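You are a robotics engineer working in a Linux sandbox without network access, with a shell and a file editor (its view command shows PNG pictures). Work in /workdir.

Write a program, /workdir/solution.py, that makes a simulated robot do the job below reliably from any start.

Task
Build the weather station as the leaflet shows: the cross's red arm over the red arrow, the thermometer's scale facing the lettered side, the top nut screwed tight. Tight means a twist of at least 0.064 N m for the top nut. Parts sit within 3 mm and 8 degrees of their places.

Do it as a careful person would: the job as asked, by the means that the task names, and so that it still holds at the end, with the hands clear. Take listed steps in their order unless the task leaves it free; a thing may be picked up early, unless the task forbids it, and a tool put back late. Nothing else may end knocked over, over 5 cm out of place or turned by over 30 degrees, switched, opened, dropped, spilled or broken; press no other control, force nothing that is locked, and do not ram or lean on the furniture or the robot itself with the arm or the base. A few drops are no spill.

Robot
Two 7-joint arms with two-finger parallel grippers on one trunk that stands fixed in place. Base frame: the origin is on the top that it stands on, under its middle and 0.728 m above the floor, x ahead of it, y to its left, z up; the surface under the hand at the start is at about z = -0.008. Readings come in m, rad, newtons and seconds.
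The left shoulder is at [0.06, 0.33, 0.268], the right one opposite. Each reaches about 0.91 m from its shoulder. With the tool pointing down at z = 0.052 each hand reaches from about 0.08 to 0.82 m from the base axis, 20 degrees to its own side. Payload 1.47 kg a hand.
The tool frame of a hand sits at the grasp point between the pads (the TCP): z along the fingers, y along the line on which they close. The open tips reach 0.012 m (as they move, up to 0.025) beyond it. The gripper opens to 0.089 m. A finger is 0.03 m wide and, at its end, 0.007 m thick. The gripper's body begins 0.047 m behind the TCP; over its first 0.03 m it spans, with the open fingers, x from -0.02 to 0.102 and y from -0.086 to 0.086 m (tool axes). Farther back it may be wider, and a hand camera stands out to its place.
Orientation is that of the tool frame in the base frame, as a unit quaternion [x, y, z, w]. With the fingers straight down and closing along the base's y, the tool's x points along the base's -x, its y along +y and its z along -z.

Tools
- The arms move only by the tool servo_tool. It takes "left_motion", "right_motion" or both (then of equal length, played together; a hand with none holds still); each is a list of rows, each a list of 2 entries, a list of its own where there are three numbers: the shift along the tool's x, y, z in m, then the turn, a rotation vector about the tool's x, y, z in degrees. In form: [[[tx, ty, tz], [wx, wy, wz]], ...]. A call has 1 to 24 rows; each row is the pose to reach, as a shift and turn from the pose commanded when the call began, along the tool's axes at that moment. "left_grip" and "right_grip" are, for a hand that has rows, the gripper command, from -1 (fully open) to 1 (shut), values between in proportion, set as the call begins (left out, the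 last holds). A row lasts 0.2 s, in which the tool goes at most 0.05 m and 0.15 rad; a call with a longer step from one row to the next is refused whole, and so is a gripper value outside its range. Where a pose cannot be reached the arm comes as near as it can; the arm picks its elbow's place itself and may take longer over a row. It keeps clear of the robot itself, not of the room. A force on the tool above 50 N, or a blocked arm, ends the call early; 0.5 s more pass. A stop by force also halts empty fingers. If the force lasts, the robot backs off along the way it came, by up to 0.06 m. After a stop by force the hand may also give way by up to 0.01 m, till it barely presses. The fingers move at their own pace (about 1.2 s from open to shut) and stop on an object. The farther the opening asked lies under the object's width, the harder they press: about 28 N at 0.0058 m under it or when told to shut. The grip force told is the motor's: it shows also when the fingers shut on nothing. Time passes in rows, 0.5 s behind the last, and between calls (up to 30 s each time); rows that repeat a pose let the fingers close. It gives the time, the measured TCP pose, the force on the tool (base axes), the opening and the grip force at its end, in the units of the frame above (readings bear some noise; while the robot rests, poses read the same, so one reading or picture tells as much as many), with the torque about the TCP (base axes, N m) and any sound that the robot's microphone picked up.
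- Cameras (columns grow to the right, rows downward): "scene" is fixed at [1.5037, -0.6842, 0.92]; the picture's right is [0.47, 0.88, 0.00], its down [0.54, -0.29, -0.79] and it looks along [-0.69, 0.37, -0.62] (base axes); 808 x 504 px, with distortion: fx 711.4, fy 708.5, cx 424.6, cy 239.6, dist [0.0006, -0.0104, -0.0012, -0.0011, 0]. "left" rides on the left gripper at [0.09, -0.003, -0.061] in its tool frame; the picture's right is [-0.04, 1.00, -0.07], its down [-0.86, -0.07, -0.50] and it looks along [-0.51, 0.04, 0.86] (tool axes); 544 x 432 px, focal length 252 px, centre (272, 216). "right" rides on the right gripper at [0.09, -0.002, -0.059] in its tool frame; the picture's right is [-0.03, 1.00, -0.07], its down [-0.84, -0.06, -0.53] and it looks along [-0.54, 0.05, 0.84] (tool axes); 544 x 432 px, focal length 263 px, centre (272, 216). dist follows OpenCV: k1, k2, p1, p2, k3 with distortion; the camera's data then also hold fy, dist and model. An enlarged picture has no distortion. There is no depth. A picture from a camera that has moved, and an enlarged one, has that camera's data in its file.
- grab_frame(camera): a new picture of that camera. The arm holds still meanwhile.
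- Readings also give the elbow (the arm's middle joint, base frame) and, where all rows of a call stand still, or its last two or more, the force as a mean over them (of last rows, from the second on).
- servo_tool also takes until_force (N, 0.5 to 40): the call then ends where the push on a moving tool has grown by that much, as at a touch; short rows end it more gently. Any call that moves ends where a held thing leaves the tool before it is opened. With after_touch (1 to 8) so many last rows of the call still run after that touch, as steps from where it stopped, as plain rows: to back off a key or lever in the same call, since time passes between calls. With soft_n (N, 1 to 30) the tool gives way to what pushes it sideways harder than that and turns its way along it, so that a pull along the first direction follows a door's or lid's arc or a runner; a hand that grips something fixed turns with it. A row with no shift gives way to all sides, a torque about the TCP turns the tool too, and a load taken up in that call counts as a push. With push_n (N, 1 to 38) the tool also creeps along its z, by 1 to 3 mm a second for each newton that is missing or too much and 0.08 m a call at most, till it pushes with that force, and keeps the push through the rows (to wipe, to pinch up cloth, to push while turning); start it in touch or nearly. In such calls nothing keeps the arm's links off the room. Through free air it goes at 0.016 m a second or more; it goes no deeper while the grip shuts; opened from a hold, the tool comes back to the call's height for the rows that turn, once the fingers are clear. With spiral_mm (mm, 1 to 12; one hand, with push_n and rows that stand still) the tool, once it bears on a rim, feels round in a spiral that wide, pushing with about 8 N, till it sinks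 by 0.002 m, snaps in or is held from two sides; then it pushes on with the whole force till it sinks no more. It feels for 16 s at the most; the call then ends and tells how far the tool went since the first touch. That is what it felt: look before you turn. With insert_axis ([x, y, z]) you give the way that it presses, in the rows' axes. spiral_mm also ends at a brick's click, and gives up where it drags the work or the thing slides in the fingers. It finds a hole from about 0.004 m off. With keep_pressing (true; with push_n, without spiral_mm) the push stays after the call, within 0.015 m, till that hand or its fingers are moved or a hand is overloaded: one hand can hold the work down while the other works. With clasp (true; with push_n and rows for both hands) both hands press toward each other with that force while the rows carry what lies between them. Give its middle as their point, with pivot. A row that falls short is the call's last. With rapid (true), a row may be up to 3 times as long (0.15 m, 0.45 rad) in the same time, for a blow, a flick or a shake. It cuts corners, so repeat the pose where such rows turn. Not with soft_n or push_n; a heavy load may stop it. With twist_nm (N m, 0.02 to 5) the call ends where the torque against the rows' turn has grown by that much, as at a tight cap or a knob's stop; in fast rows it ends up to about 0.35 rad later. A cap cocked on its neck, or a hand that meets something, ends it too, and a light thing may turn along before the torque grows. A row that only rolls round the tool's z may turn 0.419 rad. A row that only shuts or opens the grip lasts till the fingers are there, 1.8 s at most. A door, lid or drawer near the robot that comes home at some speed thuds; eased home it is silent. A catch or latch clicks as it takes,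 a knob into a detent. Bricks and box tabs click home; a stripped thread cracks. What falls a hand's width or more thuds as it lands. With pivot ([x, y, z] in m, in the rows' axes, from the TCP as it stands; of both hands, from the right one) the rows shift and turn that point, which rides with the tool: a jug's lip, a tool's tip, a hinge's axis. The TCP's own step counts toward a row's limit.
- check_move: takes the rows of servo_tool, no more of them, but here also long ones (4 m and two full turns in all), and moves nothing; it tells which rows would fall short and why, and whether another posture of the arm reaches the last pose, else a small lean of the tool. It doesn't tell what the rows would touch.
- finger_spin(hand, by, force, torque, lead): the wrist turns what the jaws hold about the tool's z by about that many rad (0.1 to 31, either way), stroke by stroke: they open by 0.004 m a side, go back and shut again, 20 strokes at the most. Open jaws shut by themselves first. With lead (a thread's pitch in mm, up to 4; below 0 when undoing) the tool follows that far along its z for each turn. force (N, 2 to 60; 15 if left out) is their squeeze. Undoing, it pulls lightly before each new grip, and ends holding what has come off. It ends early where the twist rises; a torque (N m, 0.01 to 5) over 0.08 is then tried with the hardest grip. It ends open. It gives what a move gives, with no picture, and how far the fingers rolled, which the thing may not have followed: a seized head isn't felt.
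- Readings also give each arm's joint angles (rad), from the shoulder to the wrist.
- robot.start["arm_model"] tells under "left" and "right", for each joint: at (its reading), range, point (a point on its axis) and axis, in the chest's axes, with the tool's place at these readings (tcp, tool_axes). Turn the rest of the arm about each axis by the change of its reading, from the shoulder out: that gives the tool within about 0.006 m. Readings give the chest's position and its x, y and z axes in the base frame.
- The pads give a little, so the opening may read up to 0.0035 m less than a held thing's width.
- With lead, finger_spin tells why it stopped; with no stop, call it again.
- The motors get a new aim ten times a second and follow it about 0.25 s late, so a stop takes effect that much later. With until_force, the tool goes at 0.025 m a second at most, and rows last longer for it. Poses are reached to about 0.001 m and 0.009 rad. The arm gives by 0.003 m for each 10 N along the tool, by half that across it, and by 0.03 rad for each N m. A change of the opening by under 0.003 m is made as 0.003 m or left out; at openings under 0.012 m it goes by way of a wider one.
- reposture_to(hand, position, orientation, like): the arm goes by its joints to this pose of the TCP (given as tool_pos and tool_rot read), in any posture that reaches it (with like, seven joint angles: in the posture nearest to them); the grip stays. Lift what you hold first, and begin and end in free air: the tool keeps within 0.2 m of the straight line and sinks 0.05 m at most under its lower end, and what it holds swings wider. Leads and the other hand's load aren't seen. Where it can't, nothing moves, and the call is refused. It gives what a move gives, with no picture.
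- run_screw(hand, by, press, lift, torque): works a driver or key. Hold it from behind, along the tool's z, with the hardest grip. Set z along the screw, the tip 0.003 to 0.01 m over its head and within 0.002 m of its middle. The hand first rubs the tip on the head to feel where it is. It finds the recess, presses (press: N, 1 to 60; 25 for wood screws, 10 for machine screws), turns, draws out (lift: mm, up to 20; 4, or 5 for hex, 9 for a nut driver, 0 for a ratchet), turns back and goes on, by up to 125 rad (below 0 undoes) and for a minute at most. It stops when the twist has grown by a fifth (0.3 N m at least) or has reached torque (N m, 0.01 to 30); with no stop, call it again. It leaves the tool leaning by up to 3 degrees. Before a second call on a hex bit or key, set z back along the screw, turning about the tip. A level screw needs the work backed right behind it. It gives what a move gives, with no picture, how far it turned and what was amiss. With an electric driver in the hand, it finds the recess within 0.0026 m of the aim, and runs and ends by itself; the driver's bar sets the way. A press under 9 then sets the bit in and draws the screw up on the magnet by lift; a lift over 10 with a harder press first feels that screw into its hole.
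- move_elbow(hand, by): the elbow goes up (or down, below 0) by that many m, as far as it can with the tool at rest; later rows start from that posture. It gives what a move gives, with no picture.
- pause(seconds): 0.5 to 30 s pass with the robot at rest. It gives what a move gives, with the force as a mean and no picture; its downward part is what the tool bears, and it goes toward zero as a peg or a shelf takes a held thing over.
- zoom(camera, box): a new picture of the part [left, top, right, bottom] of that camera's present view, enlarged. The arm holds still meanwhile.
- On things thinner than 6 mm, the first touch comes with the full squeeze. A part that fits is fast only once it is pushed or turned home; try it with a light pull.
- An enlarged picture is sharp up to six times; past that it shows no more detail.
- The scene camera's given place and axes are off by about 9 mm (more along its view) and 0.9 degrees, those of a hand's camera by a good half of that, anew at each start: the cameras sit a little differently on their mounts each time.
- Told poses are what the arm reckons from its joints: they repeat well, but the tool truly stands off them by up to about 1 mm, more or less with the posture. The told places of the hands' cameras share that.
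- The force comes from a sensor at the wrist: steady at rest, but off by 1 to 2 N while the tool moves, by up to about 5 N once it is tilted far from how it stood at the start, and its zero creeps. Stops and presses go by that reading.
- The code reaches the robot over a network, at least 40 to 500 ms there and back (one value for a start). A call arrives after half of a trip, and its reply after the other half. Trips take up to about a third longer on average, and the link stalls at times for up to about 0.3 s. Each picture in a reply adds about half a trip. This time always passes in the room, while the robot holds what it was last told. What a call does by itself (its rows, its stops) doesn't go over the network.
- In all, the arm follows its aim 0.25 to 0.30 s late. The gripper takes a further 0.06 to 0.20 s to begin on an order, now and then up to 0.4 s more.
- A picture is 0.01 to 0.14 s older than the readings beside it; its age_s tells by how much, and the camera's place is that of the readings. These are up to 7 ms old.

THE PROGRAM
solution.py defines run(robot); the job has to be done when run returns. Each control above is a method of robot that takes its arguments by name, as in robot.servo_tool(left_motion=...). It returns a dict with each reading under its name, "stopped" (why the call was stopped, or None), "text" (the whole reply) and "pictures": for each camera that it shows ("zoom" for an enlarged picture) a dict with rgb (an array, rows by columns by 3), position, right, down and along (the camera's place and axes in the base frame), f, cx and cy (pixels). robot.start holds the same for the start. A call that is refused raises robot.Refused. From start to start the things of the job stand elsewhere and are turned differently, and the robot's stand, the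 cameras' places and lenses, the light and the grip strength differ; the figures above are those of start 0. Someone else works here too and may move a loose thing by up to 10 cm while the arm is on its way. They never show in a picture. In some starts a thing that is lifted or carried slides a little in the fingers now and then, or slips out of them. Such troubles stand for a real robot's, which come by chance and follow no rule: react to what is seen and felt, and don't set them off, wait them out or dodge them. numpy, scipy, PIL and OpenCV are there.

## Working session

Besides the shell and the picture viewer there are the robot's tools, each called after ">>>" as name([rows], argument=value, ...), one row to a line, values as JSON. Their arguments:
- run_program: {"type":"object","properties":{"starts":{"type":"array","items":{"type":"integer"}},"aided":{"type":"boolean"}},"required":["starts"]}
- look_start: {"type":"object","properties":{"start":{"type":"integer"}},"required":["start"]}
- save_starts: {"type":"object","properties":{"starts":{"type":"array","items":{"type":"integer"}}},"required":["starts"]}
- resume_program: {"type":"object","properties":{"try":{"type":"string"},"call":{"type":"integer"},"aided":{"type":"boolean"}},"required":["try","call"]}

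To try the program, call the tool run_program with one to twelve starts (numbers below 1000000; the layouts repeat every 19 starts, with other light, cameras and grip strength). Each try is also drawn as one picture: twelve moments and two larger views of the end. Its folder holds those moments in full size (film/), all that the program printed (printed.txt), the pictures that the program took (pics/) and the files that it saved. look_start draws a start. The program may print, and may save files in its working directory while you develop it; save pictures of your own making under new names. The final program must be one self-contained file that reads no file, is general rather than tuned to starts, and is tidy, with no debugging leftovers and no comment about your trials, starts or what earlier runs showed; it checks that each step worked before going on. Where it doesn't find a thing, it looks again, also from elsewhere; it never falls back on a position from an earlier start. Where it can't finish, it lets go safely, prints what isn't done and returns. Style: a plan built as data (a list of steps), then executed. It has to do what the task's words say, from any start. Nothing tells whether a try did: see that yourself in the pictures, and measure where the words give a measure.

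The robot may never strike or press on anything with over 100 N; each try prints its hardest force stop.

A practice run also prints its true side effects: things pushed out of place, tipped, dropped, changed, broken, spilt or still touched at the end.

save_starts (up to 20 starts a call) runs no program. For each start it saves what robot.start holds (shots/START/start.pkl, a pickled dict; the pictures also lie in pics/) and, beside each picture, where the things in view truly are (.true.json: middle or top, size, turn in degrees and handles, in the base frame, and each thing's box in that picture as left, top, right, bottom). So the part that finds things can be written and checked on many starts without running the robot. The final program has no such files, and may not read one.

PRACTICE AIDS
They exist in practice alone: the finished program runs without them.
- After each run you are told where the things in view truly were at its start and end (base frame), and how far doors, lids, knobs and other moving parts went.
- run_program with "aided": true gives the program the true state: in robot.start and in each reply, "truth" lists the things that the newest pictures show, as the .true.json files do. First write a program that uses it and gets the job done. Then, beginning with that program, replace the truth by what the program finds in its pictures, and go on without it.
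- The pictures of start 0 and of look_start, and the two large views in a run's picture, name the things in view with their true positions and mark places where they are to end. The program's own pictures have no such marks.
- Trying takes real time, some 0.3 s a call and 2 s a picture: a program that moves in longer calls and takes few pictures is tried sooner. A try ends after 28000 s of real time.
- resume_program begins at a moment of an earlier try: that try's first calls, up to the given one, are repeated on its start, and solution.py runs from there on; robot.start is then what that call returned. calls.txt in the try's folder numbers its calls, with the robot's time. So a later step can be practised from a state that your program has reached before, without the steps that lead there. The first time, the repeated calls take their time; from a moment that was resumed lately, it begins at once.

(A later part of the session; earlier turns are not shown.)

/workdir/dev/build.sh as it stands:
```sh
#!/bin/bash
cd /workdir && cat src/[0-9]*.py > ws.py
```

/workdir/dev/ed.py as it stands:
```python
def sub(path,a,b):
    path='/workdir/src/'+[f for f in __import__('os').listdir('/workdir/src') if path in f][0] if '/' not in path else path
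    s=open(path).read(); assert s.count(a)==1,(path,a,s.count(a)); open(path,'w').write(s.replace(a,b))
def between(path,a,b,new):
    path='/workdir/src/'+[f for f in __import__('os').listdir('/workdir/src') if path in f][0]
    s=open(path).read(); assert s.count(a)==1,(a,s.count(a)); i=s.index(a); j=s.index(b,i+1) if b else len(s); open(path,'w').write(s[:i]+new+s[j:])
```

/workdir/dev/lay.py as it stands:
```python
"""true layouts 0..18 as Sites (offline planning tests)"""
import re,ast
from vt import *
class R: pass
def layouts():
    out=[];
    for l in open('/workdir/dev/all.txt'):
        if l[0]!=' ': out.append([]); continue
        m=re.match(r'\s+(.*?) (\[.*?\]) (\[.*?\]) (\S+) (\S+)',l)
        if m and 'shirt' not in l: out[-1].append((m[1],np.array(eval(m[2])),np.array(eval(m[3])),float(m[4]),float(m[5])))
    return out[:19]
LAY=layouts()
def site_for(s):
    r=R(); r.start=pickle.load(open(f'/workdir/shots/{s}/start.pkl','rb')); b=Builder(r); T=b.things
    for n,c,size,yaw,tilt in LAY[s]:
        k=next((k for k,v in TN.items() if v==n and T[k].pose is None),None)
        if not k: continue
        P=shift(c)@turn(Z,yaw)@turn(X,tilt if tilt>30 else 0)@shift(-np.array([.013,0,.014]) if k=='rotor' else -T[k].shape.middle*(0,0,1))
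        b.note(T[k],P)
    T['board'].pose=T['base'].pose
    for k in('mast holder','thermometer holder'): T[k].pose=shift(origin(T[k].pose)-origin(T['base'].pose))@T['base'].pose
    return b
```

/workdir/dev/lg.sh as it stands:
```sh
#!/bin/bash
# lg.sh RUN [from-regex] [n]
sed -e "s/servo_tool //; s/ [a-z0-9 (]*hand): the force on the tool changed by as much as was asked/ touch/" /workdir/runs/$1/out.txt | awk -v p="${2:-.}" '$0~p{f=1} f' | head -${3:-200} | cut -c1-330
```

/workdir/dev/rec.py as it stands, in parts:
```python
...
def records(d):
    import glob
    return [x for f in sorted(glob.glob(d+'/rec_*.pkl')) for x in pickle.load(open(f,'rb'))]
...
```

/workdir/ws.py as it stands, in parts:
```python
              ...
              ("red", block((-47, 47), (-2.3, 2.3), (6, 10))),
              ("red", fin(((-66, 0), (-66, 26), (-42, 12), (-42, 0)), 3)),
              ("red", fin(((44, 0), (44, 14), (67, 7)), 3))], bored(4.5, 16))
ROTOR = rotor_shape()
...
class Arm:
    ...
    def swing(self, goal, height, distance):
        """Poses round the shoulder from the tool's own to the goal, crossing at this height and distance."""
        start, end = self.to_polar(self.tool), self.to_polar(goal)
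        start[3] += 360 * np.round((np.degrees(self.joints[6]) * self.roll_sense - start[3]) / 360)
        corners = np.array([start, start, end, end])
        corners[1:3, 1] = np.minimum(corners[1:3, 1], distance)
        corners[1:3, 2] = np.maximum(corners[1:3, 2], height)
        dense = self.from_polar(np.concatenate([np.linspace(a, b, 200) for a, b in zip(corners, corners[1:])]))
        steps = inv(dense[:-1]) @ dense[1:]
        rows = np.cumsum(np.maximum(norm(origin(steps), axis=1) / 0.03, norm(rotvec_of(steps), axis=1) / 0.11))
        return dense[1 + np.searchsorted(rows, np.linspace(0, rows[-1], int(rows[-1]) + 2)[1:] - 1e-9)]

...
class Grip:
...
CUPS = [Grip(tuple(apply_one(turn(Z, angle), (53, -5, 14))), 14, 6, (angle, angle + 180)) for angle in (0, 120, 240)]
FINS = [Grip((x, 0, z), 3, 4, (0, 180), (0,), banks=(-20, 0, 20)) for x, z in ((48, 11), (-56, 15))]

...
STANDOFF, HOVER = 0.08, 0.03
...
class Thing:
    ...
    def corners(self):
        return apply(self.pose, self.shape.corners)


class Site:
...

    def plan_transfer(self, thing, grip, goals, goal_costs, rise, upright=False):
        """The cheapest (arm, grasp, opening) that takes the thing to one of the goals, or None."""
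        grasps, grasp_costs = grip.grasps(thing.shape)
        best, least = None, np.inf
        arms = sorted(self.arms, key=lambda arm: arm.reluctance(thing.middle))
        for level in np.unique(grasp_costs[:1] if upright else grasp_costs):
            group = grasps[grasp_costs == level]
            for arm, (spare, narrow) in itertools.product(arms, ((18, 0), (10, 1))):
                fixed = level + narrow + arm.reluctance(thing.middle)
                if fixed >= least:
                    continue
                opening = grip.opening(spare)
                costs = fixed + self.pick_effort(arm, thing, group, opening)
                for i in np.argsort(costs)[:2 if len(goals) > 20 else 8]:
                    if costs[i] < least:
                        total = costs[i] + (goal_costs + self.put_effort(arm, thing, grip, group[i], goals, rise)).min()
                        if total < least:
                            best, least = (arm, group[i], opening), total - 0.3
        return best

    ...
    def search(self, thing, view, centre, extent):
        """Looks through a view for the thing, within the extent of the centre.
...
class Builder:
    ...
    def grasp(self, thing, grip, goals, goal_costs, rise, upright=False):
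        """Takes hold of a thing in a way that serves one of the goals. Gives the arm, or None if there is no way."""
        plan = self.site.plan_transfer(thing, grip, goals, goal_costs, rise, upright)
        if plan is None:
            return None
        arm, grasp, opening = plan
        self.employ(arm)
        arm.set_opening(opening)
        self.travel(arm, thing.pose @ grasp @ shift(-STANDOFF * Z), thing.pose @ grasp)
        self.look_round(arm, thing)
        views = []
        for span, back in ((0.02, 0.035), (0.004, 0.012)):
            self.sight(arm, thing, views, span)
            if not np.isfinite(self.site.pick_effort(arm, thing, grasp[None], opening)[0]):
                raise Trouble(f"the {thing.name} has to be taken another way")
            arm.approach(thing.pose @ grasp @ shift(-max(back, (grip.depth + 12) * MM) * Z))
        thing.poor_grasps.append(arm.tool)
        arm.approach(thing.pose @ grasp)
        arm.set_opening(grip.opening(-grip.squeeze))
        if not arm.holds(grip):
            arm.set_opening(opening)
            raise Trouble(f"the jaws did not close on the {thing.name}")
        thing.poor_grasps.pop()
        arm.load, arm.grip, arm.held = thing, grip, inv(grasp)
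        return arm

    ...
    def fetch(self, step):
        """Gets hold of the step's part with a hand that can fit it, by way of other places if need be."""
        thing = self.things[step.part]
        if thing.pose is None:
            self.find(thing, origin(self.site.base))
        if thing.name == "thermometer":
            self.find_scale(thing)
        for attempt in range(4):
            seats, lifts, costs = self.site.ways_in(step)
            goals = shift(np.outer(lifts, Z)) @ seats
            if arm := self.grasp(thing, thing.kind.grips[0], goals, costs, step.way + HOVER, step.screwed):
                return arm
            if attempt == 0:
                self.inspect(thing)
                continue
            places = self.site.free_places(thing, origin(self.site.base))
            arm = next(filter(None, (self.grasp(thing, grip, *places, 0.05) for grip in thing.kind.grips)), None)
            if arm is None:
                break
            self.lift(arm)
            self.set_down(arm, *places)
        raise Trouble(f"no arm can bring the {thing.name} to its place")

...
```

```bash
cd /workdir/dev && cat > rd.py <<'EOF'
"""rd.py RUN a b: readings of calls"""
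import sys,rec,numpy as np
R=rec.records('/workdir/runs/'+sys.argv[1])
for i in range(int(sys.argv[2]),min(int(sys.argv[3])+1,len(R))):
    n,k,r=R[i]
    if isinstance(r,str): print(i,n,r); continue
    if n=='zoom': print(i,'zoom',k['camera']); continue
    h='left' if 'left_motion' in k or k.get('hand')=='left' else 'right'
    print(i,n[:6],h[0],len(k.get(h+'_motion',[])),{a:(round(b,2) if isinstance(b,float) else b) for a,b in k.items() if 'motion' not in a and a not in('like','position','orientation','hand')},r[h+'_tool_pos'],'w',r[h+'_grip_width'],r[h+'_gripper_force'],r[h+'_ft_force'],(r['stopped'] or '')[-60:])
EOF
./py rd.py 018_start12 190 196; ./py rd.py 018_start12 204 208;  ./py rd.py 018_start12 217 240; bash lg.sh 018_start12 ' 216 t' 24 | cut -c1-180
```

```text
190 servo_ r 12 {'until_force': 5} [0.7008, -0.674, 0.0615] w 0.0128 0.2 [0.2, -0.3, 0.4] 
191 zoom right
192 servo_ r 5 {'until_force': 5} [0.7066, -0.6752, 0.0444] w 0.0128 0.1 [-0.1, -0.4, 0.3] 
193 servo_ r 4 {'until_force': 5} [0.7119, -0.6778, 0.0295] w 0.0128 0.0 [0.0, -0.1, -0.1] 
194 servo_ r 1 {'right_grip': 1.0} [0.7119, -0.6776, 0.03] w 0.0052 26.7 [0.0, 0.1, 0.8] 
195 servo_ r 1 {'right_grip': 0.71} [0.7118, -0.6776, 0.0298] w 0.0128 0.0 [0.0, -0.2, -0.1] 
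196 servo_ r 14 {} [0.7113, -0.6781, 0.1603] w 0.0128 0.0 [0.0, -0.5, -0.1] 
204 servo_ r 5 {'until_force': 5} [0.7073, -0.6764, 0.0447] w 0.0128 0.0 [0.1, -0.8, -0.2] 
205 servo_ r 4 {'until_force': 5} [0.7123, -0.6779, 0.0294] w 0.0128 0.0 [-0.2, -0.2, 0.5] 
206 servo_ r 1 {'right_grip': 1.0} [0.7124, -0.6782, 0.0301] w 0.0052 26.0 [0.3, -0.4, 1.2] 
207 servo_ r 1 {'right_grip': 0.71} [0.7124, -0.6779, 0.0291] w 0.0128 0.0 [-0.1, -0.5, 0.2] 
208 servo_ r 13 {} [0.712, -0.678, 0.1585] w 0.0128 0.1 [-0.1, -0.5, -0.6] 
217 servo_ r 5 {'until_force': 5} [0.7068, -0.6771, 0.0451] w 0.0128 0.2 [-0.1, -0.4, 0.2] 
218 servo_ r 5 {'until_force': 5} [0.7127, -0.6774, 0.0292] w 0.0128 0.0 [0.0, -0.7, 0.2] 
219 servo_ r 1 {'right_grip': 1.0} [0.7129, -0.6774, 0.0296] w 0.0052 26.5 [0.4, -0.5, 0.9] 
220 servo_ r 1 {'right_grip': 0.71} [0.7125, -0.6776, 0.0295] w 0.0128 0.1 [0.0, -0.5, 0.1] 
221 servo_ r 14 {} [0.7124, -0.6775, 0.1593] w 0.0128 0.0 [0.2, -0.4, 0.0] 
222 servo_ r 1 {'right_grip': 0.05} [0.7126, -0.6775, 0.1594] w 0.042 0.0 [0.1, -0.3, 0.0] 
223 repost r 0 {} [0.7125, -0.6776, 0.1592] w 0.042 0.1 [-0.3, -0.5, -0.3] 
224 repost r 0 {} [0.7129, -0.6774, 0.1592] w 0.042 0.0 [-0.1, -0.2, -0.5] 
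225 repost r 0 {} [0.7122, -0.6779, 0.1589] w 0.042 0.0 [0.1, -0.5, 0.0] 
226 servo_ r 10 {} [0.7069, -0.6683, 0.0928] w 0.042 0.0 [0.3, -1.1, -0.4] 
227 zoom right
228 servo_ r 12 {'until_force': 5} [0.709, -0.6989, 0.0577] w 0.042 0.0 [0.1, -1.1, 0.2] 
229 zoom right
230 servo_ r 5 {'until_force': 5} [0.7119, -0.7099, 0.045] w 0.042 0.0 [0.0, -1.1, -0.2] 
231 servo_ r 5 {'until_force': 5} [0.7126, -0.7202, 0.034] w 0.042 0.0 [-0.1, -1.1, -0.3] 
232 servo_ r 1 {'right_grip': 0.64} [0.7121, -0.7216, 0.0332] w 0.0232 22.0 [0.3, -1.2, 0.0] 
233 servo_ r 8 {} [0.7123, -0.7216, 0.0711] w 0.0232 21.6 [0.1, -0.9, -0.7] 
234 servo_ r 15 {} [0.553, -0.4053, 0.2205] w 0.0232 21.3 [-0.4, -1.2, -0.6] 
235 zoom right
236 zoom right
237 zoom right
238 servo_ r 6 {} [0.5189, -0.3876, 0.2199] w 0.0232 21.3 [0.1, -1.1, -0.2] 
239 zoom right
240 servo_ r 8 {} [0.5388, -0.4011, 0.2169] w 0.0232 21.6 [-0.1, -1.5, -0.2] 
[ 216 t370 c52] track vane 0.96 (-0.1 0.1 0.2) (-0.1 0.0 -0.0) ERR(-0.1 -1.1 -0.6) yaw-1 tilt0/0
Trouble: the jaws did not close on the vane
[ 221 t379 c52] === step vane
[ 221 t379 c52] plan vane ('right', [-30.98, 0.76, 0.03, 124.4, -33.08, -22.68], 0.042)
[ 225 t384 c52] swivel right [-0.237 -0.442] [-0.703  0.293] (-0.4 -0.4 -0.5)
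[ 227 t387 c53] track vane 0.94 (2.9 -1.7 0.0) (0.0 0.0 3.5) ERR(-0.2 -2.8 -0.6) yaw-0 tilt0/0
[ 229 t390 c53] track vane 0.94 (-0.1 0.6 0.3) (-0.1 -0.0 -0.1) ERR(-0.3 -2.2 -0.3) yaw-0 tilt0/0
[ 237 t401 c53] load vane 0.51 (1.3 -1.9 -1.1) (-20.1 -0.1 -23.7) ERR(-2.0 1.7 2.1) yaw31 tilt0/0 w 0.0232 21.3
[ 239 t404 c53] socket mast (0.3 0.2 0.6) (0.0 -0.1 0.4) ERR(-0.3 -0.2 -0.0) yaw-5 tilt0/0
      touches (0.4 -0.5 1.8) (-0.7 0.4 -7.0) (0.4 0.6 -56.4)
[ 254 t433 c54] seated vane 0.89 (0.9 -0.6 -0.0) (-0.0 0.0 -24.2) ERR(1.0 -0.5 -0.0) yaw8 tilt0/0
The vane is in its place.
[ 254 t433 c54] === step upper spacer
[ 254 t433 c54] plan upper spacer ('right', [-14.77, 0.58, 0.03, 14.64, -0.02, 0.01], 0.036)
[ 257 t438 c54] track upper spacer 0.95 (0.2 0.7 0.1) (0.0 0.0 -0.0) ERR(-0.1 -0.7 -0.7) yaw0 tilt0/0
[ 259 t441 c54] track upper spacer 0.95 (0.1 0.2 0.2) (-0.0 -0.0 0.0) ERR(-0.0 -0.5 -0.6) yaw0 tilt0/0
[ 267 t450 c55] load upper spacer 0.96 (-0.7 -0.4 -0.0) (-0.0 -0.2 -0.0) ERR(-1.0 0.4 -0.5) yaw-0 tilt0/1 w 0.0176 19.6
[ 269 t453 c55] socket mast (0.5 -0.3 0.8) (-0.0 0.2 0.7) ERR(0.2 -0.7 0.1) yaw-5 tilt0/0
      touches (0.5 -0.3 -9.6) (-0.2 0.2 -42.7)
[ 280 t476 c55] seated upper spacer 0.94 (0.6 -0.2 -0.0) (0.3 0.2 -0.0) ERR(0.9 -0.8 0.1) yaw-0 tilt0/0
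The upper spacer is in its place.
[ 280 t476 c55] === step rotor
[ 280 t476 c55] plan rotor ('right', [27.04, 0.63, 0.03, 45.13, -0.03, 0.01], 0.042)
[ 283 t482 c55] track rotor 0.97 (-1.0 0.3 0.1) (-0.0 -0.0 0.0) ERR(0.9 -1.0 -0.5) yaw0 tilt0/0
```

```bash
cd /workdir/dev && cat > /tmp/e.py <<'EOF'
from ed import *
sub('20_shapes','(-42, 12), (-42, 0)), 3)','(-42, 12), (-42, 0)), 4.6)')
sub('20_shapes','(67, 7)), 3)','(67, 7)), 4.6)')
sub('50_plan','Grip((x, 0, z), 3, 4,','Grip((x, 0, z), 5, 4,')
sub('40_arm','np.minimum(corners[1:3, 1], distance)','np.clip(corners[1:3, 1], 0.22, distance)')
sub('60_site','goal_costs, rise, upright=False):\n        """The cheapest (arm, grasp, opening) that takes the thing to one of the goals, or None."""',
 'goal_costs, rise, dearest):\n        """The cheapest (arm, grasp, opening) that takes the thing to one of the goals, or None."""')
sub('60_site','np.unique(grasp_costs[:1] if upright else grasp_costs)','np.unique(grasp_costs[grasp_costs <= dearest])')
sub('80_builder','rise, upright=False):','rise, dearest=np.inf):')
sub('80_builder','goal_costs, rise, upright)','goal_costs, rise, dearest)')
sub('80_builder','''            if arm := self.grasp(thing, thing.kind.grips[0], goals, costs, step.way + HOVER, step.screwed):''',
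'''            dearest = 0 if step.screwed else 5.9 + 5 * self.site.daring
            if arm := self.grasp(thing, thing.kind.grips[0], goals, costs, step.way + HOVER, dearest):''')
EOF
./py /tmp/e.py && bash build.sh && cat pl.py
```

```text
from lay import *
for s in map(int,sys.argv[1:]) if sys.argv[1:] else range(19):
    b=site_for(s); o=[]; t0=time.time()
    for st in PLAN:
        th=b.things[st.part]; seats,lifts,costs=b.site.ways_in(st); goals=shift(np.outer(lifts,Z))@seats
        pl=b.site.plan_transfer(th,th.kind.grips[0],goals,costs,st.way+HOVER,st.screwed); rel=''
        for gr in th.kind.grips:
            if not pl: pl=b.site.plan_transfer(th,gr,*b.site.free_places(th,origin(b.site.base)),.05); rel+='~'
        if pl:
            a,g,op=pl; a.board=1; tl=180-lean(th.pose@g); o.append(f'{rel}{st.part[:3]}:{a.side[0]}'+(f'{tl:.0f}' if tl>3 else '')+('n' if op*1e3<th.kind.grips[0].width+11 else ''))
        else: o.append(st.part.upper()+'!')
        th.pose=seats[0]; th.fitted=True
    print(s,*o,f'{time.time()-t0:.0f}s')
```

```bash
cd /workdir/dev && sed -i 's/st.way+HOVER,st.screwed)/st.way+HOVER,0 if st.screwed else 5.9)/; s/origin(b.site.base)),.05)/origin(b.site.base)),.05,np.inf)/' pl.py && ./py pl.py
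```

```text
0 mas:r cro:l low:r van:l upp:r ~~~~rot:r20n ~nut:l10 tub:l fun:r20 ~the:l10 7s
1 mas:r cro:r low:r van:r upp:r rot:r nut:r tub:r fun:r the:r 3s
2 mas:r cro:r20 low:r van:r upp:l rot:l nut:l tub:l fun:l the:l 2s
3 mas:r cro:r20 low:r van:r upp:l rot:l nut:l tub:l fun:l the:l 2s
4 mas:r cro:r low:l ~~van:r20n upp:r rot:r nut:r tub:r30n fun:l the:r 4s
5 mas:r cro:r20 low:r van:r upp:l rot:l nut:l tub:l fun:l the:l 2s
6 mas:r cro:r low:r van:r upp:l rot:l nut:l tub:l fun:l the:l 3s
7 mas:r cro:r low:r van:r upp:l rot:l nut:r tub:l fun:l the:l 3s
8 mas:r cro:r low:r van:r upp:l rot:l nut:l tub:l fun:l the:l 2s
9 mas:r cro:r low:r van:r20 upp:r rot:r ~nut:r20 tub:r fun:r the:r 4s
10 mas:r cro:r low:r van:r20 upp:r rot:r ~nut:l tub:r fun:r the:r 3s
11 mas:r cro:l low:r van:r upp:l rot:l nut:l tub:l10 fun:l the:l 2s
12 mas:r cro:r low:r ~~van:r20n upp:r rot:r nut:r tub:r fun:r the:r 3s
13 mas:r cro:r low:r van:r upp:l rot:l nut:l tub:l fun:l the:l 2s
14 mas:r cro:r low:r ~~van:r20n upp:r rot:r nut:r tub:r fun:r the:r 3s
15 mas:r cro:r20 low:r van:r upp:l rot:l nut:l tub:l fun:l the:l 2s
16 mas:r cro:r low:r van:r upp:l rot:l nut:l tub:l fun:r the:l 2s
17 mas:r cro:r low:r van:r upp:r rot:r nut:r tub:r fun:r the:r 2s
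18 mas:r cro:r low:r10 van:r upp:l rot:l nut:l tub:l ~fun:l25 the:l 4s
```

>>> run_program(starts=[4,14,10,18], aided=true)

```text
start 4: the program ran to its end; ended at 919 s after 405 calls; force stops 0; side effects: none; picture: runs/019_start4/film.png
truly, at the start (base frame, m): mast middle [0.536, -0.214, 0.082], turned -38.0 degrees; direction cross middle [0.631, -0.317, 0.011], turned 100.0 degrees; spacer middle [0.541, 0.098, 0.011], turned 59.0 degrees; wind vane middle [0.765, -0.207, 0.016], turned -125.0 degrees; spacer middle [0.267, -0.05, 0.011], turned 165.0 degrees; wind cup rotor middle [0.281, 0.193, 0.017], turned 147.0 degrees; rain tube middle [0.074, 0.238, 0.032], turned -46.0 degrees; rain funnel middle [0.391, 0.147, 0.019], turned -80.0 degrees; thermometer middle [0.226, 0.03, 0.052], turned -38.0 degrees; top nut middle [0.16, 0.174, 0.011], turned 106.0 degrees; leaflet middle [0.246, -0.281, 0.127], turned 134.0 degrees; weather station base middle [0.435, -0.02, 0.017], turned 142.0 degrees; grey work board middle [0.447, -0.004, 0.009], turned 142.0 degrees
truly, at the end (base frame, m): mast middle [0.435, -0.02, 0.088], turned -39.0 degrees; direction cross middle [0.435, -0.02, 0.081], turned 140.0 degrees; spacer middle [0.435, -0.02, 0.097], turned 36.0 degrees; wind vane middle [0.435, -0.021, 0.118], turned -83.0 degrees; spacer middle [0.435, -0.02, 0.129], turned 169.0 degrees; wind cup rotor middle [0.427, -0.008, 0.151], turned 126.0 degrees; rain tube middle [0.517, -0.085, 0.051], turned -84.0 degrees; rain funnel middle [0.517, -0.084, 0.094], turned -103.0 degrees; thermometer middle [0.352, 0.045, 0.058], turned 141.0 degrees; top nut middle [0.435, -0.02, 0.162], turned 65.0 degrees; leaflet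 middle [0.246, -0.281, 0.127], turned 134.0 degrees
10 placed; 6 troubles; The weather station is built.

start 14: the program ran to its end; ended at 1027 s after 416 calls; force stops 0; side effects: none; picture: runs/019_start14/film.png
truly, at the start (base frame, m): mast middle [0.482, -0.519, 0.08], turned -167.0 degrees; direction cross middle [0.512, -0.652, 0.009], turned 90.0 degrees; spacer middle [0.64, -0.408, 0.009], turned -32.0 degrees; wind vane middle [0.753, -0.598, 0.014], turned -118.0 degrees; spacer middle [0.562, 0.013, 0.009], turned 37.0 degrees; wind cup rotor middle [0.402, 0.004, 0.015], turned 89.0 degrees; rain tube middle [0.665, -0.173, 0.039], turned 111.0 degrees; rain funnel middle [0.582, 0.089, 0.017], turned 54.0 degrees; thermometer middle [0.445, -0.126, 0.05], turned -85.0 degrees; top nut middle [0.518, -0.113, 0.009], turned -39.0 degrees; leaflet middle [0.278, -0.393, 0.125], turned 98.0 degrees; weather station base middle [0.553, -0.312, 0.015], turned 95.0 degrees; grey work board middle [0.573, -0.31, 0.007], turned 95.0 degrees; orange t-shirt middle [0.285, 0.257, 0.003], its own corners (two of the hem, then the upper outer ends) [[0.247, 0.364, 0.006], [0.322, 0.37, 0.0], [0.348, 0.293, 0.001], [0.219, 0.28, 0.003]], the middle of its top edge [0.27, 0.367, 0.001], 28% lying open
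truly, at the end (base frame, m): mast middle [0.551, -0.311, 0.086], turned -179.0 degrees; direction cross middle [0.551, -0.311, 0.079], turned 91.0 degrees; spacer middle [0.551, -0.311, 0.127], turned -30.0 degrees; wind vane middle [0.551, -0.311, 0.116], turned -89.0 degrees; spacer middle [0.551, -0.311, 0.095], turned 16.0 degrees; wind cup rotor middle [0.562, -0.301, 0.149], turned 45.0 degrees; rain tube middle [0.558, -0.416, 0.049], turned 40.0 degrees; rain funnel middle [0.558, -0.416, 0.092], turned -1.0 degrees; thermometer middle [0.544, -0.207, 0.056], turned 94.0 degrees; top nut middle [0.551, -0.311, 0.16], turned -73.0 degrees; leaflet middle [0.278, -0.393, 0.125], turned 98.0 degrees
10 placed; 3 troubles; The weather station is built.

start 10: the program ran to its end; ended at 817 s after 363 calls; force stops 0; side effects: none; picture: runs/019_start10/film.png
truly, at the start (base frame, m): mast middle [0.52, -0.53, 0.079], turned 105.0 degrees; direction cross middle [0.6, -0.686, 0.008], turned 12.0 degrees; spacer middle [0.721, -0.247, 0.008], turned 0.0 degrees; wind vane middle [0.766, -0.589, 0.013], turned 123.0 degrees; spacer middle [0.689, -0.056, 0.008], turned 52.0 degrees; wind cup rotor middle [0.591, 0.102, 0.014], turned 104.0 degrees; rain tube middle [0.41, 0.002, 0.037], turned -71.0 degrees; rain funnel middle [0.449, 0.122, 0.006], turned 47.0 degrees; thermometer middle [0.452, -0.14, 0.049], turned -80.0 degrees; top nut middle [0.418, -0.166, 0.008], turned 128.0 degrees; leaflet middle [0.291, -0.387, 0.124], turned 108.0 degrees
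truly, at the end (base frame, m): mast middle [0.574, -0.317, 0.085], turned 96.0 degrees; direction cross middle [0.574, -0.317, 0.078], turned 98.0 degrees; spacer middle [0.574, -0.317, 0.094], turned -21.0 degrees; wind vane middle [0.574, -0.317, 0.115], turned 126.0 degrees; spacer middle [0.574, -0.317, 0.126], turned 41.0 degrees; wind cup rotor middle [0.58, -0.303, 0.148], turned 69.0 degrees; rain tube middle [0.593, -0.421, 0.047], turned -121.0 degrees; rain funnel middle [0.593, -0.421, 0.09], turned -24.0 degrees; thermometer middle [0.556, -0.213, 0.055], turned 100.0 degrees; top nut middle [0.574, -0.317, 0.159], turned -113.0 degrees; leaflet middle [0.291, -0.387, 0.124], turned 108.0 degrees
10 placed; 1 troubles; The weather station is built.

start 18: the program ran to its end; ended at 1101 s after 480 calls; force stops 0; side effects: none; picture: runs/019_start18/film.png
truly, at the start (base frame, m): mast middle [0.426, -0.236, 0.08], turned -172.0 degrees; direction cross middle [0.427, -0.381, 0.009], turned -87.0 degrees; spacer middle [0.687, -0.008, 0.009], turned -69.0 degrees; wind vane middle [0.639, -0.311, 0.014], turned 151.0 degrees; spacer middle [0.471, 0.177, 0.009], turned -161.0 degrees; wind cup rotor middle [0.612, 0.257, 0.015], turned -169.0 degrees; rain tube middle [0.472, 0.317, 0.038], turned -3.0 degrees; rain funnel middle [0.351, 0.332, 0.013], turned -126.0 degrees; thermometer middle [0.426, 0.159, 0.05], turned -90.0 degrees; top nut middle [0.451, 0.417, 0.0], turned 88.0 degrees; weather station base middle [0.516, -0.036, 0.015], turned 90.0 degrees; grey work board middle [0.536, -0.037, 0.006], turned 90.0 degrees; leaflet middle [0.221, 0.026, 0.125], turned 94.0 degrees; orange t-shirt middle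 [0.304, 0.555, 0.003], its own corners (two of the hem, then the upper outer ends) [[0.277, 0.665, 0.005], [0.352, 0.664, 0.0], [0.371, 0.585, 0.001], [0.241, 0.585, 0.003]], the middle of its top edge [0.3, 0.667, 0.001], 28% lying open
truly, at the end (base frame, m): mast middle [0.516, -0.036, 0.086], turned 177.0 degrees; direction cross middle [0.516, -0.037, 0.079], turned 88.0 degrees; spacer middle [0.516, -0.036, 0.127], turned -73.0 degrees; wind vane middle [0.516, -0.036, 0.116], turned -154.0 degrees; spacer middle [0.516, -0.037, 0.095], turned -180.0 degrees; wind cup rotor middle [0.503, -0.031, 0.149], turned 160.0 degrees; rain tube middle [0.516, -0.142, 0.048], turned -13.0 degrees; rain funnel middle [0.516, -0.142, 0.091], turned 106.0 degrees; thermometer middle [0.517, 0.068, 0.056], turned 90.0 degrees; top nut middle [0.516, -0.036, 0.16], turned 41.0 degrees; orange t-shirt middle [0.304, 0.555, 0.003], its own corners (two of the hem, then the upper outer ends) [[0.277, 0.665, 0.005], [0.352, 0.664, 0.0], [0.371, 0.585, 0.001], [0.241, 0.585, 0.003]], the middle of its top edge [0.3, 0.667, 0.001], 28% lying open
10 placed; 8 troubles; The weather station is built.
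```

```bash
cd /workdir && cat > dev/tr.sh <<'EOF'
#!/bin/bash
# tr.sh 'RUNGLOB' [n]: troubles with context
for d in /workdir/runs/$1; do echo "## $(basename $d)"; grep -v "swivel" $d/out.txt | grep -B${2:-2} --no-group-separator -E "Trouble|Traceback" | grep -v "=== step" | sed -e "s/servo_tool //; s/ t[0-9]* c[0-9]*\]/]/" | cut -c1-${3:-170}; done
EOF
bash dev/tr.sh '019*' 2
```

```text
## 019_start10
[ 130] search vane scene ['0.93 (749.3 -509.6 -1.3) l0']
[ 133] track vane 0.95 (2.1 1.3 0.0) (-0.0 -0.0 1.1) ERR(0.1 0.1 -1.3) yaw0 tilt0/0
Trouble: the vane was not where it had been
## 019_start14
[ 113] search vane right ['0.91 (685.4 -536.8 0.6) l0']
[ 115] track vane 0.93 (-0.2 -0.0 -0.2) (0.0 0.0 0.3) ERR(0.0 -0.3 -0.6) yaw-0 tilt0/0
Trouble: the vane was not where it had been
[ 288] load thermometer 0.93 (-2.5 0.0 0.0) (-0.0 -0.2 0.0) ERR(0.2 -1.7 -1.8) yaw-0 tilt0/1 w 0.0079 28.2
[ 290] socket base (0.3 0.2 -0.0) (0.0 0.0 -1.4) ERR(0.3 -0.4 -0.7) yaw0 tilt0/0
Trouble: the thermometer did not go home
[ 338] load thermometer 0.92 (-0.1 0.1 0.0) (0.0 -0.1 -0.0) ERR(0.0 -1.9 -1.6) yaw-0 tilt0/1 w 0.0079 27.7
[ 340] socket base (-0.1 0.2 -0.2) (-0.0 -0.0 -1.5) ERR(-0.0 -0.5 -0.8) yaw0 tilt0/0
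Trouble: the thermometer did not go home
## 019_start18
[  13] search base scene []
Trouble: the base is not in sight
[  81] track cross 0.95 (0.1 0.2 0.2) (-0.1 0.0 0.0) ERR(0.4 0.1 -0.1) yaw-0 tilt0/0
[  86]    {} the held thing left the tool [0.4625, -0.2272, 0.1582] [0.1, 0.1, 0.3] ['heard: thud']
Trouble: the right arm did not get through: stopped in row 16 (right hand): the held thing left the tool; the commanded pose is now the measured one
[ 111] search cross right ['0.94 (528.1 -313.5 0.8) l0']
[ 113] track cross 0.96 (0.5 0.6 -0.1) (-0.0 -0.0 0.2) ERR(-0.4 0.0 -0.3) yaw0 tilt0/0
Trouble: the cross was not where it had been
[ 184] track vane 0.92 (-0.1 0.2 0.3) (-0.0 -0.1 -0.0) ERR(0.6 0.4 -0.0) yaw-0 tilt0/0
[ 188]    {} the held thing left the tool [0.6399, -0.3105, 0.0655] [0.0, 0.5, 0.2] []
Trouble: the right arm did not get through: stopped in row 6 (right hand): the held thing left the tool; the commanded pose is now the measured one
[ 207] track vane 0.93 (-0.1 0.1 0.3) (0.0 0.1 -0.1) ERR(0.6 0.4 0.0) yaw0 tilt0/0
[ 211]    {} the held thing left the tool [0.6401, -0.3093, 0.0726] [0.2, 0.2, 0.1] []
Trouble: the right arm did not get through: stopped in row 7 (right hand): the held thing left the tool; the commanded pose is now the measured one
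[ 230] track vane 0.91 (-0.1 0.0 0.1) (0.0 -0.0 -0.2) ERR(0.2 0.5 -0.2) yaw-1 tilt0/0
[ 234]    {} the held thing left the tool [0.6397, -0.3098, 0.0721] [0.1, 0.4, 0.3] []
Trouble: the right arm did not get through: stopped in row 8 (right hand): the held thing left the tool; the commanded pose is now the measured one
[ 253] track vane 0.90 (-0.0 -0.1 0.1) (0.0 0.0 0.1) ERR(-0.1 0.2 -0.2) yaw-0 tilt0/0
[ 258]    {} the held thing left the tool [0.6019, -0.192, 0.1355] [0.1, 0.4, 0.4] []
Trouble: the right arm did not get through: stopped in row 5 (right hand): the held thing left the tool; the commanded pose is now the measured one
[ 405] track funnel 0.83 (0.2 -0.2 1.6) (-0.6 -1.3 0.1) ERR(-0.2 0.8 -1.6) yaw-0 tilt59/58
[ 411]    {} the held thing left the tool [0.5721, -0.2704, 0.2543] [-1.1, 0.6, 1.9] ['heard: thud']
Trouble: the right arm did not get through: stopped in row 12 (right hand): the held thing left the tool; the commanded pose is now the measured one
## 019_start4
[ 252] track tube 0.82 (-7.7 -11.1 0.4) (-0.5 0.1 -0.0) ERR(-1.0 -0.5 -0.3) yaw0 tilt0/0
[ 254] track tube 0.79 (0.5 -0.3 0.2) (-0.2 -0.1 0.0) ERR(-0.6 -0.8 -0.1) yaw0 tilt0/0
Trouble: the jaws did not close on the tube
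[ 262] track tube 0.79 (-0.2 0.3 -0.3) (0.2 0.1 0.0) ERR(-0.8 -0.5 -0.4) yaw0 tilt0/0
[ 264] track tube 0.79 (0.4 -0.2 0.5) (-0.1 0.0 -0.0) ERR(-0.3 -0.7 0.1) yaw0 tilt0/0
Trouble: the jaws did not close on the tube
[ 272] track tube 0.75 (-0.4 0.5 -0.5) (0.0 0.1 -0.0) ERR(-0.7 -0.3 -0.4) yaw0 tilt0/0
[ 274] track tube 0.76 (0.2 -0.4 0.4) (-0.1 -0.1 -0.0) ERR(-0.5 -0.6 -0.0) yaw0 tilt0/0
Trouble: the jaws did not close on the tube
[ 279] plan tube ('left', [-86.94, 0.1, 0.06, -62.66, 53.35, 27.04], 0.05)
Trouble: there is no clear way for the left arm
[ 283] plan tube ('left', [-85.71, 0.12, 0.06, 12.47, -6.47, 28.85], 0.058)
[ 287] track tube 0.72 (7.8 13.2 -0.3) (0.3 -0.2 -0.0) ERR(-1.1 1.9 -1.2) yaw0 tilt0/0
Trouble: the tube has to be taken another way
[ 293] track tube 0.76 (0.6 -0.9 0.5) (-0.2 -0.3 -0.0) ERR(-0.2 1.3 -0.6) yaw-0 tilt1/0
[ 302] load tube 0.76 (0.7 -0.0 8.4) (0.1 -0.1 -0.1) ERR(-0.1 -0.1 -0.2) yaw0 tilt0/1 w 0.0393 18.3
Trouble: the tube has moved in the fingers
```

```bash
cd /workdir/dev && bash lg.sh 019_start4 'step tube' 12 | cut -c1-170; ./py rd.py 019_start4 253 258;  ./py rd.py 019_start4 266 268; ./py rd.py 019_start4 294 298; echo; ./py rd.py 019_start18 84 86;  ./py rd.py 019_start18 187 188; ./py rd.py 019_start18 210 211; ./py rd.py 019_start18 233 234;  ./py rd.py 019_start18 256 258; ./py rd.py 019_start18 408 411; head -8 ../runs/019_start18/out.txt | cut -c1-170
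```

```text
[ 241 t610 c23] === step tube
[ 241 t610 c24] plan tube None
[ 242 t613 c24] swivel right [0.431 0.258] [0.609 0.073] (-0.1 0.1 0.0)
[ 244 t618 c24] swivel right [ 0.262 -0.44 ] [ 0.457 -0.527] (-0.3 -0.1 -0.1)
[ 246 t623 c24] track tube 0.81 (-0.7 0.1 0.1) (0.2 -0.2 0.0) ERR(-2.0 -0.1 -1.6) yaw-0 tilt0/0
[ 246 t623 c25] plan tube ('right', [88.31, 0.57, 0.07, -116.45, 26.66, -13.58], 0.05)
[ 248 t629 c25] swivel left [ 0.469 -0.531] [ 0.469 -0.531] (0.1 -0.2 -0.1)
[ 252 t638 c25] track tube 0.82 (-7.7 -11.1 0.4) (-0.5 0.1 -0.0) ERR(-1.0 -0.5 -0.3) yaw0 tilt0/0
[ 254 t641 c26] track tube 0.79 (0.5 -0.3 0.2) (-0.2 -0.1 0.0) ERR(-0.6 -0.8 -0.1) yaw0 tilt0/0
Trouble: the jaws did not close on the tube
[ 259 t649 c26] === step tube
[ 259 t649 c27] plan tube ('right', [88.17, 0.57, 0.07, -118.09, 26.31, -13.67], 0.05)
253 servo_ r 12 {'until_force': 5} [0.0971, 0.2263, 0.1035] w 0.0501 0.1 [-0.2, -0.7, -0.3] 
254 zoom right
255 servo_ r 4 {'until_force': 5} [0.0973, 0.2264, 0.1037] w 0.0501 0.0 [-0.2, -0.7, -0.4] 
256 servo_ r 8 {'until_force': 5} [0.0973, 0.2263, 0.1037] w 0.0501 0.0 [-0.3, -0.7, -0.3] 
257 servo_ r 1 {'right_grip': 0.23} [0.0973, 0.2264, 0.1036] w 0.0341 0.1 [-0.2, -0.8, -0.4] 
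258 servo_ r 1 {'right_grip': -0.13} [0.0973, 0.2263, 0.1036] w 0.0501 0.1 [-0.2, -0.7, -0.4] 
266 servo_ r 8 {'until_force': 5} [0.0954, 0.2249, 0.1024] w 0.0501 0.0 [-0.1, -0.9, -0.4] 
267 servo_ r 1 {'right_grip': 0.23} [0.0954, 0.2249, 0.1024] w 0.0341 0.1 [-0.1, -0.8, -0.4] 
268 servo_ r 1 {'right_grip': -0.13} [0.0954, 0.2249, 0.1023] w 0.0501 0.0 [-0.2, -0.8, -0.3] 
294 servo_ l 3 {'until_force': 5} [0.0783, 0.2235, 0.0899] w 0.0576 0.1 [0.5, 0.3, -0.5] 
295 servo_ l 7 {'until_force': 5} [0.0746, 0.2333, 0.0777] w 0.0576 0.1 [0.6, 0.1, -0.3] 
296 servo_ l 1 {'left_grip': 0.23} [0.0747, 0.2332, 0.0778] w 0.0393 18.0 [0.6, 0.1, -0.3] 
297 servo_ l 8 {} [0.0756, 0.2305, 0.1215] w 0.0393 18.7 [0.6, 0.4, -0.8] 
298 servo_ l 17 {} [0.2524, -0.0214, 0.2966] w 0.0393 18.9 [0.6, 0.2, -0.9] 

84 servo_ r 1 {'right_grip': 0.59} [0.4278, -0.3808, 0.035] w 0.026 27.4 [0.4, -0.2, 0.2] 
85 servo_ r 8 {} [0.4286, -0.3807, 0.075] w 0.026 27.9 [0.1, 0.1, -0.2] 
86 servo_ r 18 {} [0.4625, -0.2272, 0.1582] w 0.0156 0.1 [0.1, 0.1, 0.3] ng left the tool; the commanded pose is now the measured one
187 servo_ r 1 {'right_grip': 0.64} [0.6404, -0.3107, 0.032] w 0.0231 21.5 [0.3, 0.3, 0.6] 
188 servo_ r 8 {} [0.6399, -0.3105, 0.0655] w 0.0163 0.0 [0.0, 0.5, 0.2] ng left the tool; the commanded pose is now the measured one
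210 servo_ r 1 {'right_grip': 0.64} [0.6401, -0.3093, 0.0318] w 0.0231 21.3 [0.1, 0.6, 0.7] 
211 servo_ r 7 {} [0.6401, -0.3093, 0.0726] w 0.0156 0.0 [0.2, 0.2, 0.1] ng left the tool; the commanded pose is now the measured one
233 servo_ r 1 {'right_grip': 0.64} [0.6396, -0.31, 0.0318] w 0.0231 21.9 [-0.1, 0.3, 0.6] 
234 servo_ r 8 {} [0.6397, -0.3098, 0.0721] w 0.0156 0.1 [0.1, 0.4, 0.3] ng left the tool; the commanded pose is now the measured one
256 servo_ r 1 {'right_grip': 0.64} [0.6392, -0.31, 0.0319] w 0.0231 21.2 [-0.1, 0.2, 0.4] 
257 servo_ r 8 {} [0.6395, -0.3101, 0.0725] w 0.0231 21.2 [0.0, 0.4, 0.3] 
258 servo_ r 13 {} [0.6019, -0.192, 0.1355] w 0.016 0.0 [0.1, 0.4, 0.4] ng left the tool; the commanded pose is now the measured one
408 servo_ r 1 {'right_grip': -0.1} [0.337, 0.3317, 0.0306] w 0.0547 16.0 [-0.3, 0.9, 0.5] 
409 servo_ r 7 {} [0.3371, 0.3315, 0.0704] w 0.0547 16.1 [-0.3, 1.0, -0.1] 
410 servo_ r 20 {} [0.4873, 0.0192, 0.2808] w 0.0541 14.5 [-1.1, 0.6, 1.4] 
411 servo_ r 19 {} [0.5721, -0.2704, 0.2543] w 0.0479 0.1 [-1.1, 0.6, 1.9] ng left the tool; the commanded pose is now the measured one
[  13 t13 c2] search base scene []
Trouble: the base is not in sight
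[  26 t24 c4] search base scene ['0.87 (526.0 -34.0 27.7) l1']
[  26 t24 c4] calib scene (0.5 2.0 -1.6) (0.6 -0.1 0.3) [104. 102. 101.] (519.2 -44.9 28.9) 
[  26 t24 c5] search leaflet scene ['0.96 (223.1 13.3 -9.6) l0']
[  26 t24 c5] search thermometer scene ['0.89 (428.3 148.3 4.8) l0']
[  26 t24 c5] search mast scene ['0.91 (427.8 -246.2 4.8) l0']
[  26 t24 c6] search funnel scene ['0.82 (369.5 321.2 6.0) l60']
```

View /workdir/runs/019_start18/film.png

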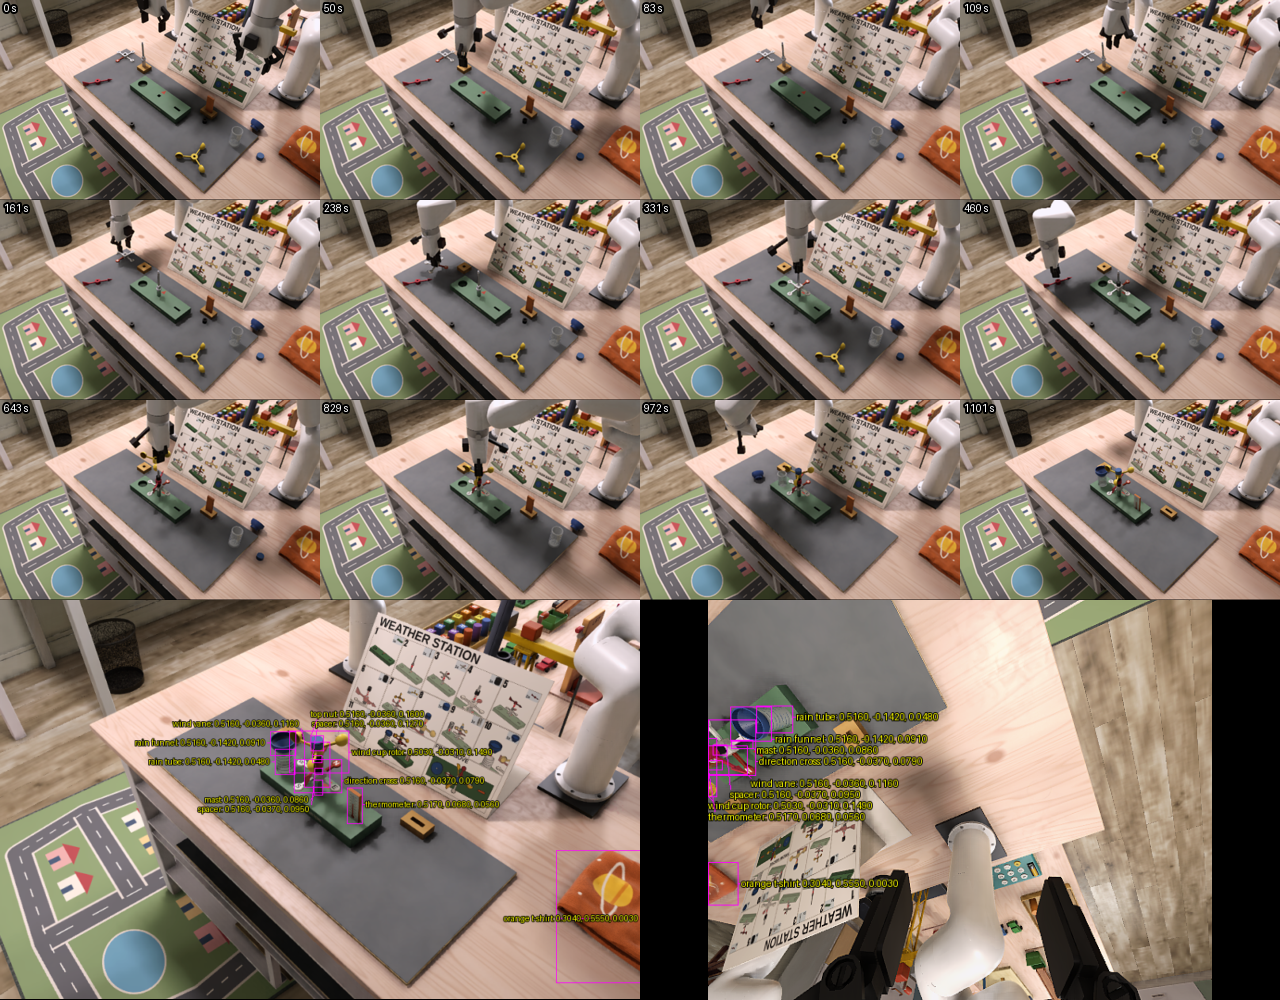

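```bash
cd /workdir && cat > dev/sl.py <<'EOF'
"""slides, drops and moves per run"""
import sys,glob,re,numpy as np
for pat in sys.argv[1:]:
  for d in sorted(glob.glob('/workdir/runs/'+pat)):
    o=[]; part=''
    try: L=open(d+'/out.txt').read().split('\n')
    except: continue
    for l in L:
        if m:=re.search(r'=== step (.*)',l): part=m[1].replace(' spacer','')
        if m:=re.search(r'load (.*?) (\d\.\d\d) \((.*?)\) \((.*?)\)',l):
            s=np.array(m[3].split(),float); r=np.array(m[4].split(),float)
            if np.linalg.norm(s)>3 or np.linalg.norm(r[:2])>3: o.append(f'{part}:slid({m[3]}|{m[4]}|{m[2]})')
        if 'held thing left the tool [' in l: o.append(part+':DROP@'+l.split('tool [')[1].split(']')[0].split(', ')[2])
        if 'was not where' in l: o.append(part+':moved')
    print(d.split('/')[-1],*o)
EOF
dev/py sl.py '01[3-9]*'
```

```text
013_start0
013_start16
013_start3
013_start4
014_start0
014_start1
014_start16 rotor:slid(2.6 0.5 -3.1|-0.7 0.6 2.7|0.74) nut:slid(2.6 -0.3 -0.9|-0.2 15.4 -0.1|0.76)
014_start3
015_start0 lower:slid(-9.8 0.7 -0.5|0.2 -0.1 -0.1|0.73)
015_start1 cross:moved tube:slid(-0.8 -1.3 13.9|0.7 -0.6 -0.1|0.86) tube:DROP@0.3501
015_start16
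015_start3 thermometer:slid(-5.8 0.2 13.6|0.2 -3.9 -0.9|0.75) thermometer:moved
016_start1 mast:slid(0.2 -0.4 17.1|-0.1 -1.7 -1.5|0.75) cross:moved
016_start12 vane:slid(4.7 -0.2 4.3|0.7 -0.0 1.3|0.83) nut:moved thermometer:slid(-13.2 -0.8 5.3|0.1 -4.3 -0.0|0.85)
016_start16 cross:moved tube:slid(-14.0 0.1 -2.3|-0.1 -15.1 -0.0|0.83)
016_start9
018_start0
018_start12 vane:slid(1.3 -1.9 -1.1|-20.1 -0.1 -23.7|0.51)
018_start4
018_start9 tube:moved
019_start10 vane:moved
019_start14 vane:moved
019_start18 cross:DROP@0.1582 cross:moved vane:DROP@0.0655 vane:DROP@0.0726 vane:DROP@0.0721 vane:DROP@0.1355 funnel:DROP@0.2543
019_start4 tube:slid(0.7 -0.0 8.4|0.1 -0.1 -0.1|0.76)
```

```bash
cd /workdir/dev && cat > tm.py <<'EOF'
"""tm.py RUN name [tol]: when did the true thing move"""
import sys,rec,numpy as np
R=rec.records('/workdir/runs/'+sys.argv[1]); last=None
for i,(n,k,r) in enumerate(R):
    if isinstance(r,str): continue
    for t in r.get('truth',[]):
        if sys.argv[2] in t['name']:
            c=np.array(t['centre'])
            if last is None or np.abs(c-last[0]).max()>float(sys.argv[3] if len(sys.argv)>3 else .0006) or abs(t['yaw']-last[1])>.6: print(i,n,t['centre'],t['yaw'],t['tilt']); last=(c,t['yaw'])
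EOF
./py tm.py 019_start14 'station base'; grep -E "finger_spin|step (nut|tube|therm)|socket base" ../runs/019_start14/out.txt | cut -c1-150; ./py tm.py 019_start18 'funnel' .005;  ./py tm.py 019_start18 'cross' .005; ./py tm.py 019_start18 'vane' .005
```

```text
0 start [0.553, -0.312, 0.015] 95.0 0
218 finger_spin [0.552, -0.311, 0.015] 94.0 0
353 servo_tool [0.551, -0.311, 0.015] 94.0 0
[  41 t88 c10] socket base (0.1 0.2 -0.5) (-0.0 0.1 -0.2) ERR(-0.8 0.6 -1.1) yaw0 tilt0/0
[ 195 t442 c22] === step nut
[ 216 t547 c24]    finger_spin {}  [0.5517, -0.3106, 0.1863] [-0.3, -0.2, 0.4] ['fingers rolled: 16.93']
[ 217 t609 c24]    finger_spin {}  [0.5529, -0.3109, 0.1821] [-0.6, 0.0, -0.2] ['fingers rolled: 15.708']
[ 218 t646 c24]    finger_spin {} the twist at the wrist rose to the torque asked for [0.5517, -0.3119, 0.181] [-0.8, -0.2, 0.2] ['fingers rolled: 5.0
[ 221 t649 c24] === step tube
[ 237 t682 c26] socket base (-1.6 0.2 0.1) (-0.0 0.0 -1.5) ERR(-1.6 -0.4 -0.6) yaw0 tilt0/0
[ 268 t757 c30] === step thermometer
[ 290 t801 c31] socket base (0.3 0.2 -0.0) (0.0 0.0 -1.4) ERR(0.3 -0.4 -0.7) yaw0 tilt0/0
[ 334 t881 c31] === step thermometer
[ 340 t888 c32] socket base (-0.1 0.2 -0.2) (-0.0 -0.0 -1.5) ERR(-0.0 -0.5 -0.8) yaw0 tilt0/0
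[ 384 t967 c32] === step thermometer
[ 390 t973 c32] socket base (-0.3 0.2 -0.0) (0.0 0.0 -1.3) ERR(0.7 -0.4 -0.7) yaw0 tilt0/0
0 start [0.351, 0.332, 0.013] -126.0 58
409 servo_tool [0.352, 0.332, 0.053] -126.0 58
410 servo_tool [0.498, 0.015, 0.262] -109.0 44
411 servo_tool [0.556, -0.268, 0.022] -141.0 59
412 servo_tool [0.556, -0.268, 0.022] -142.0 59
433 servo_tool [0.556, -0.268, 0.062] -142.0 59
434 servo_tool [0.506, -0.217, 0.113] 156.0 41
435 servo_tool [0.5, -0.153, 0.13] 107.0 2
439 servo_tool [0.534, -0.133, 0.13] 107.0 2
441 servo_tool [0.516, -0.143, 0.126] 107.0 1
442 servo_tool [0.516, -0.144, 0.109] 107.0 1
443 servo_tool [0.516, -0.143, 0.101] 107.0 1
446 servo_tool [0.515, -0.143, 0.095] 107.0 1
448 servo_tool [0.516, -0.142, 0.091] 106.0 0
0 start [0.427, -0.381, 0.009] -87.0 0
85 servo_tool [0.428, -0.381, 0.049] -87.0 0
86 servo_tool [0.464, -0.235, 0.025] 3.0 16
108 servo_tool [0.529, -0.313, 0.009] 26.0 0
124 servo_tool [0.529, -0.313, 0.049] 26.0 0
125 servo_tool [0.517, -0.056, 0.199] 90.0 1
129 servo_tool [0.516, -0.016, 0.198] 90.0 1
131 servo_tool [0.516, -0.037, 0.194] 90.0 1
132 servo_tool [0.516, -0.037, 0.177] 90.0 1
133 servo_tool [0.516, -0.037, 0.162] 90.0 1
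134 servo_tool [0.516, -0.037, 0.148] 90.0 1
135 servo_tool [0.517, -0.037, 0.132] 90.0 0
136 servo_tool [0.517, -0.037, 0.118] 90.0 0
137 servo_tool [0.517, -0.037, 0.104] 90.0 0
138 servo_tool [0.516, -0.037, 0.09] 90.0 0
140 servo_tool [0.516, -0.037, 0.079] 92.0 0
173 servo_tool [0.516, -0.037, 0.079] 91.0 0
363 finger_spin [0.516, -0.037, 0.079] 87.0 0
364 finger_spin [0.516, -0.037, 0.079] 88.0 0
0 start [0.639, -0.311, 0.014] 151.0 0
188 servo_tool [0.639, -0.309, 0.014] 153.0 0
211 servo_tool [0.639, -0.31, 0.014] 155.0 0
234 servo_tool [0.639, -0.31, 0.014] 164.0 0
257 servo_tool [0.639, -0.31, 0.054] 164.0 0
258 servo_tool [0.623, -0.242, 0.014] -175.0 0
281 servo_tool [0.623, -0.242, 0.054] -175.0 0
282 servo_tool [0.521, -0.056, 0.204] -150.0 1
286 servo_tool [0.51, -0.017, 0.203] -150.0 1
288 servo_tool [0.515, -0.037, 0.199] -151.0 0
289 servo_tool [0.516, -0.037, 0.182] -151.0 0
290 servo_tool [0.516, -0.037, 0.171] -151.0 0
291 servo_tool [0.516, -0.037, 0.16] -151.0 0
292 servo_tool [0.516, -0.037, 0.135] -151.0 0
293 servo_tool [0.516, -0.036, 0.116] -151.0 0
363 finger_spin [0.516, -0.036, 0.116] -155.0 0
364 finger_spin [0.516, -0.037, 0.116] -154.0 0
```

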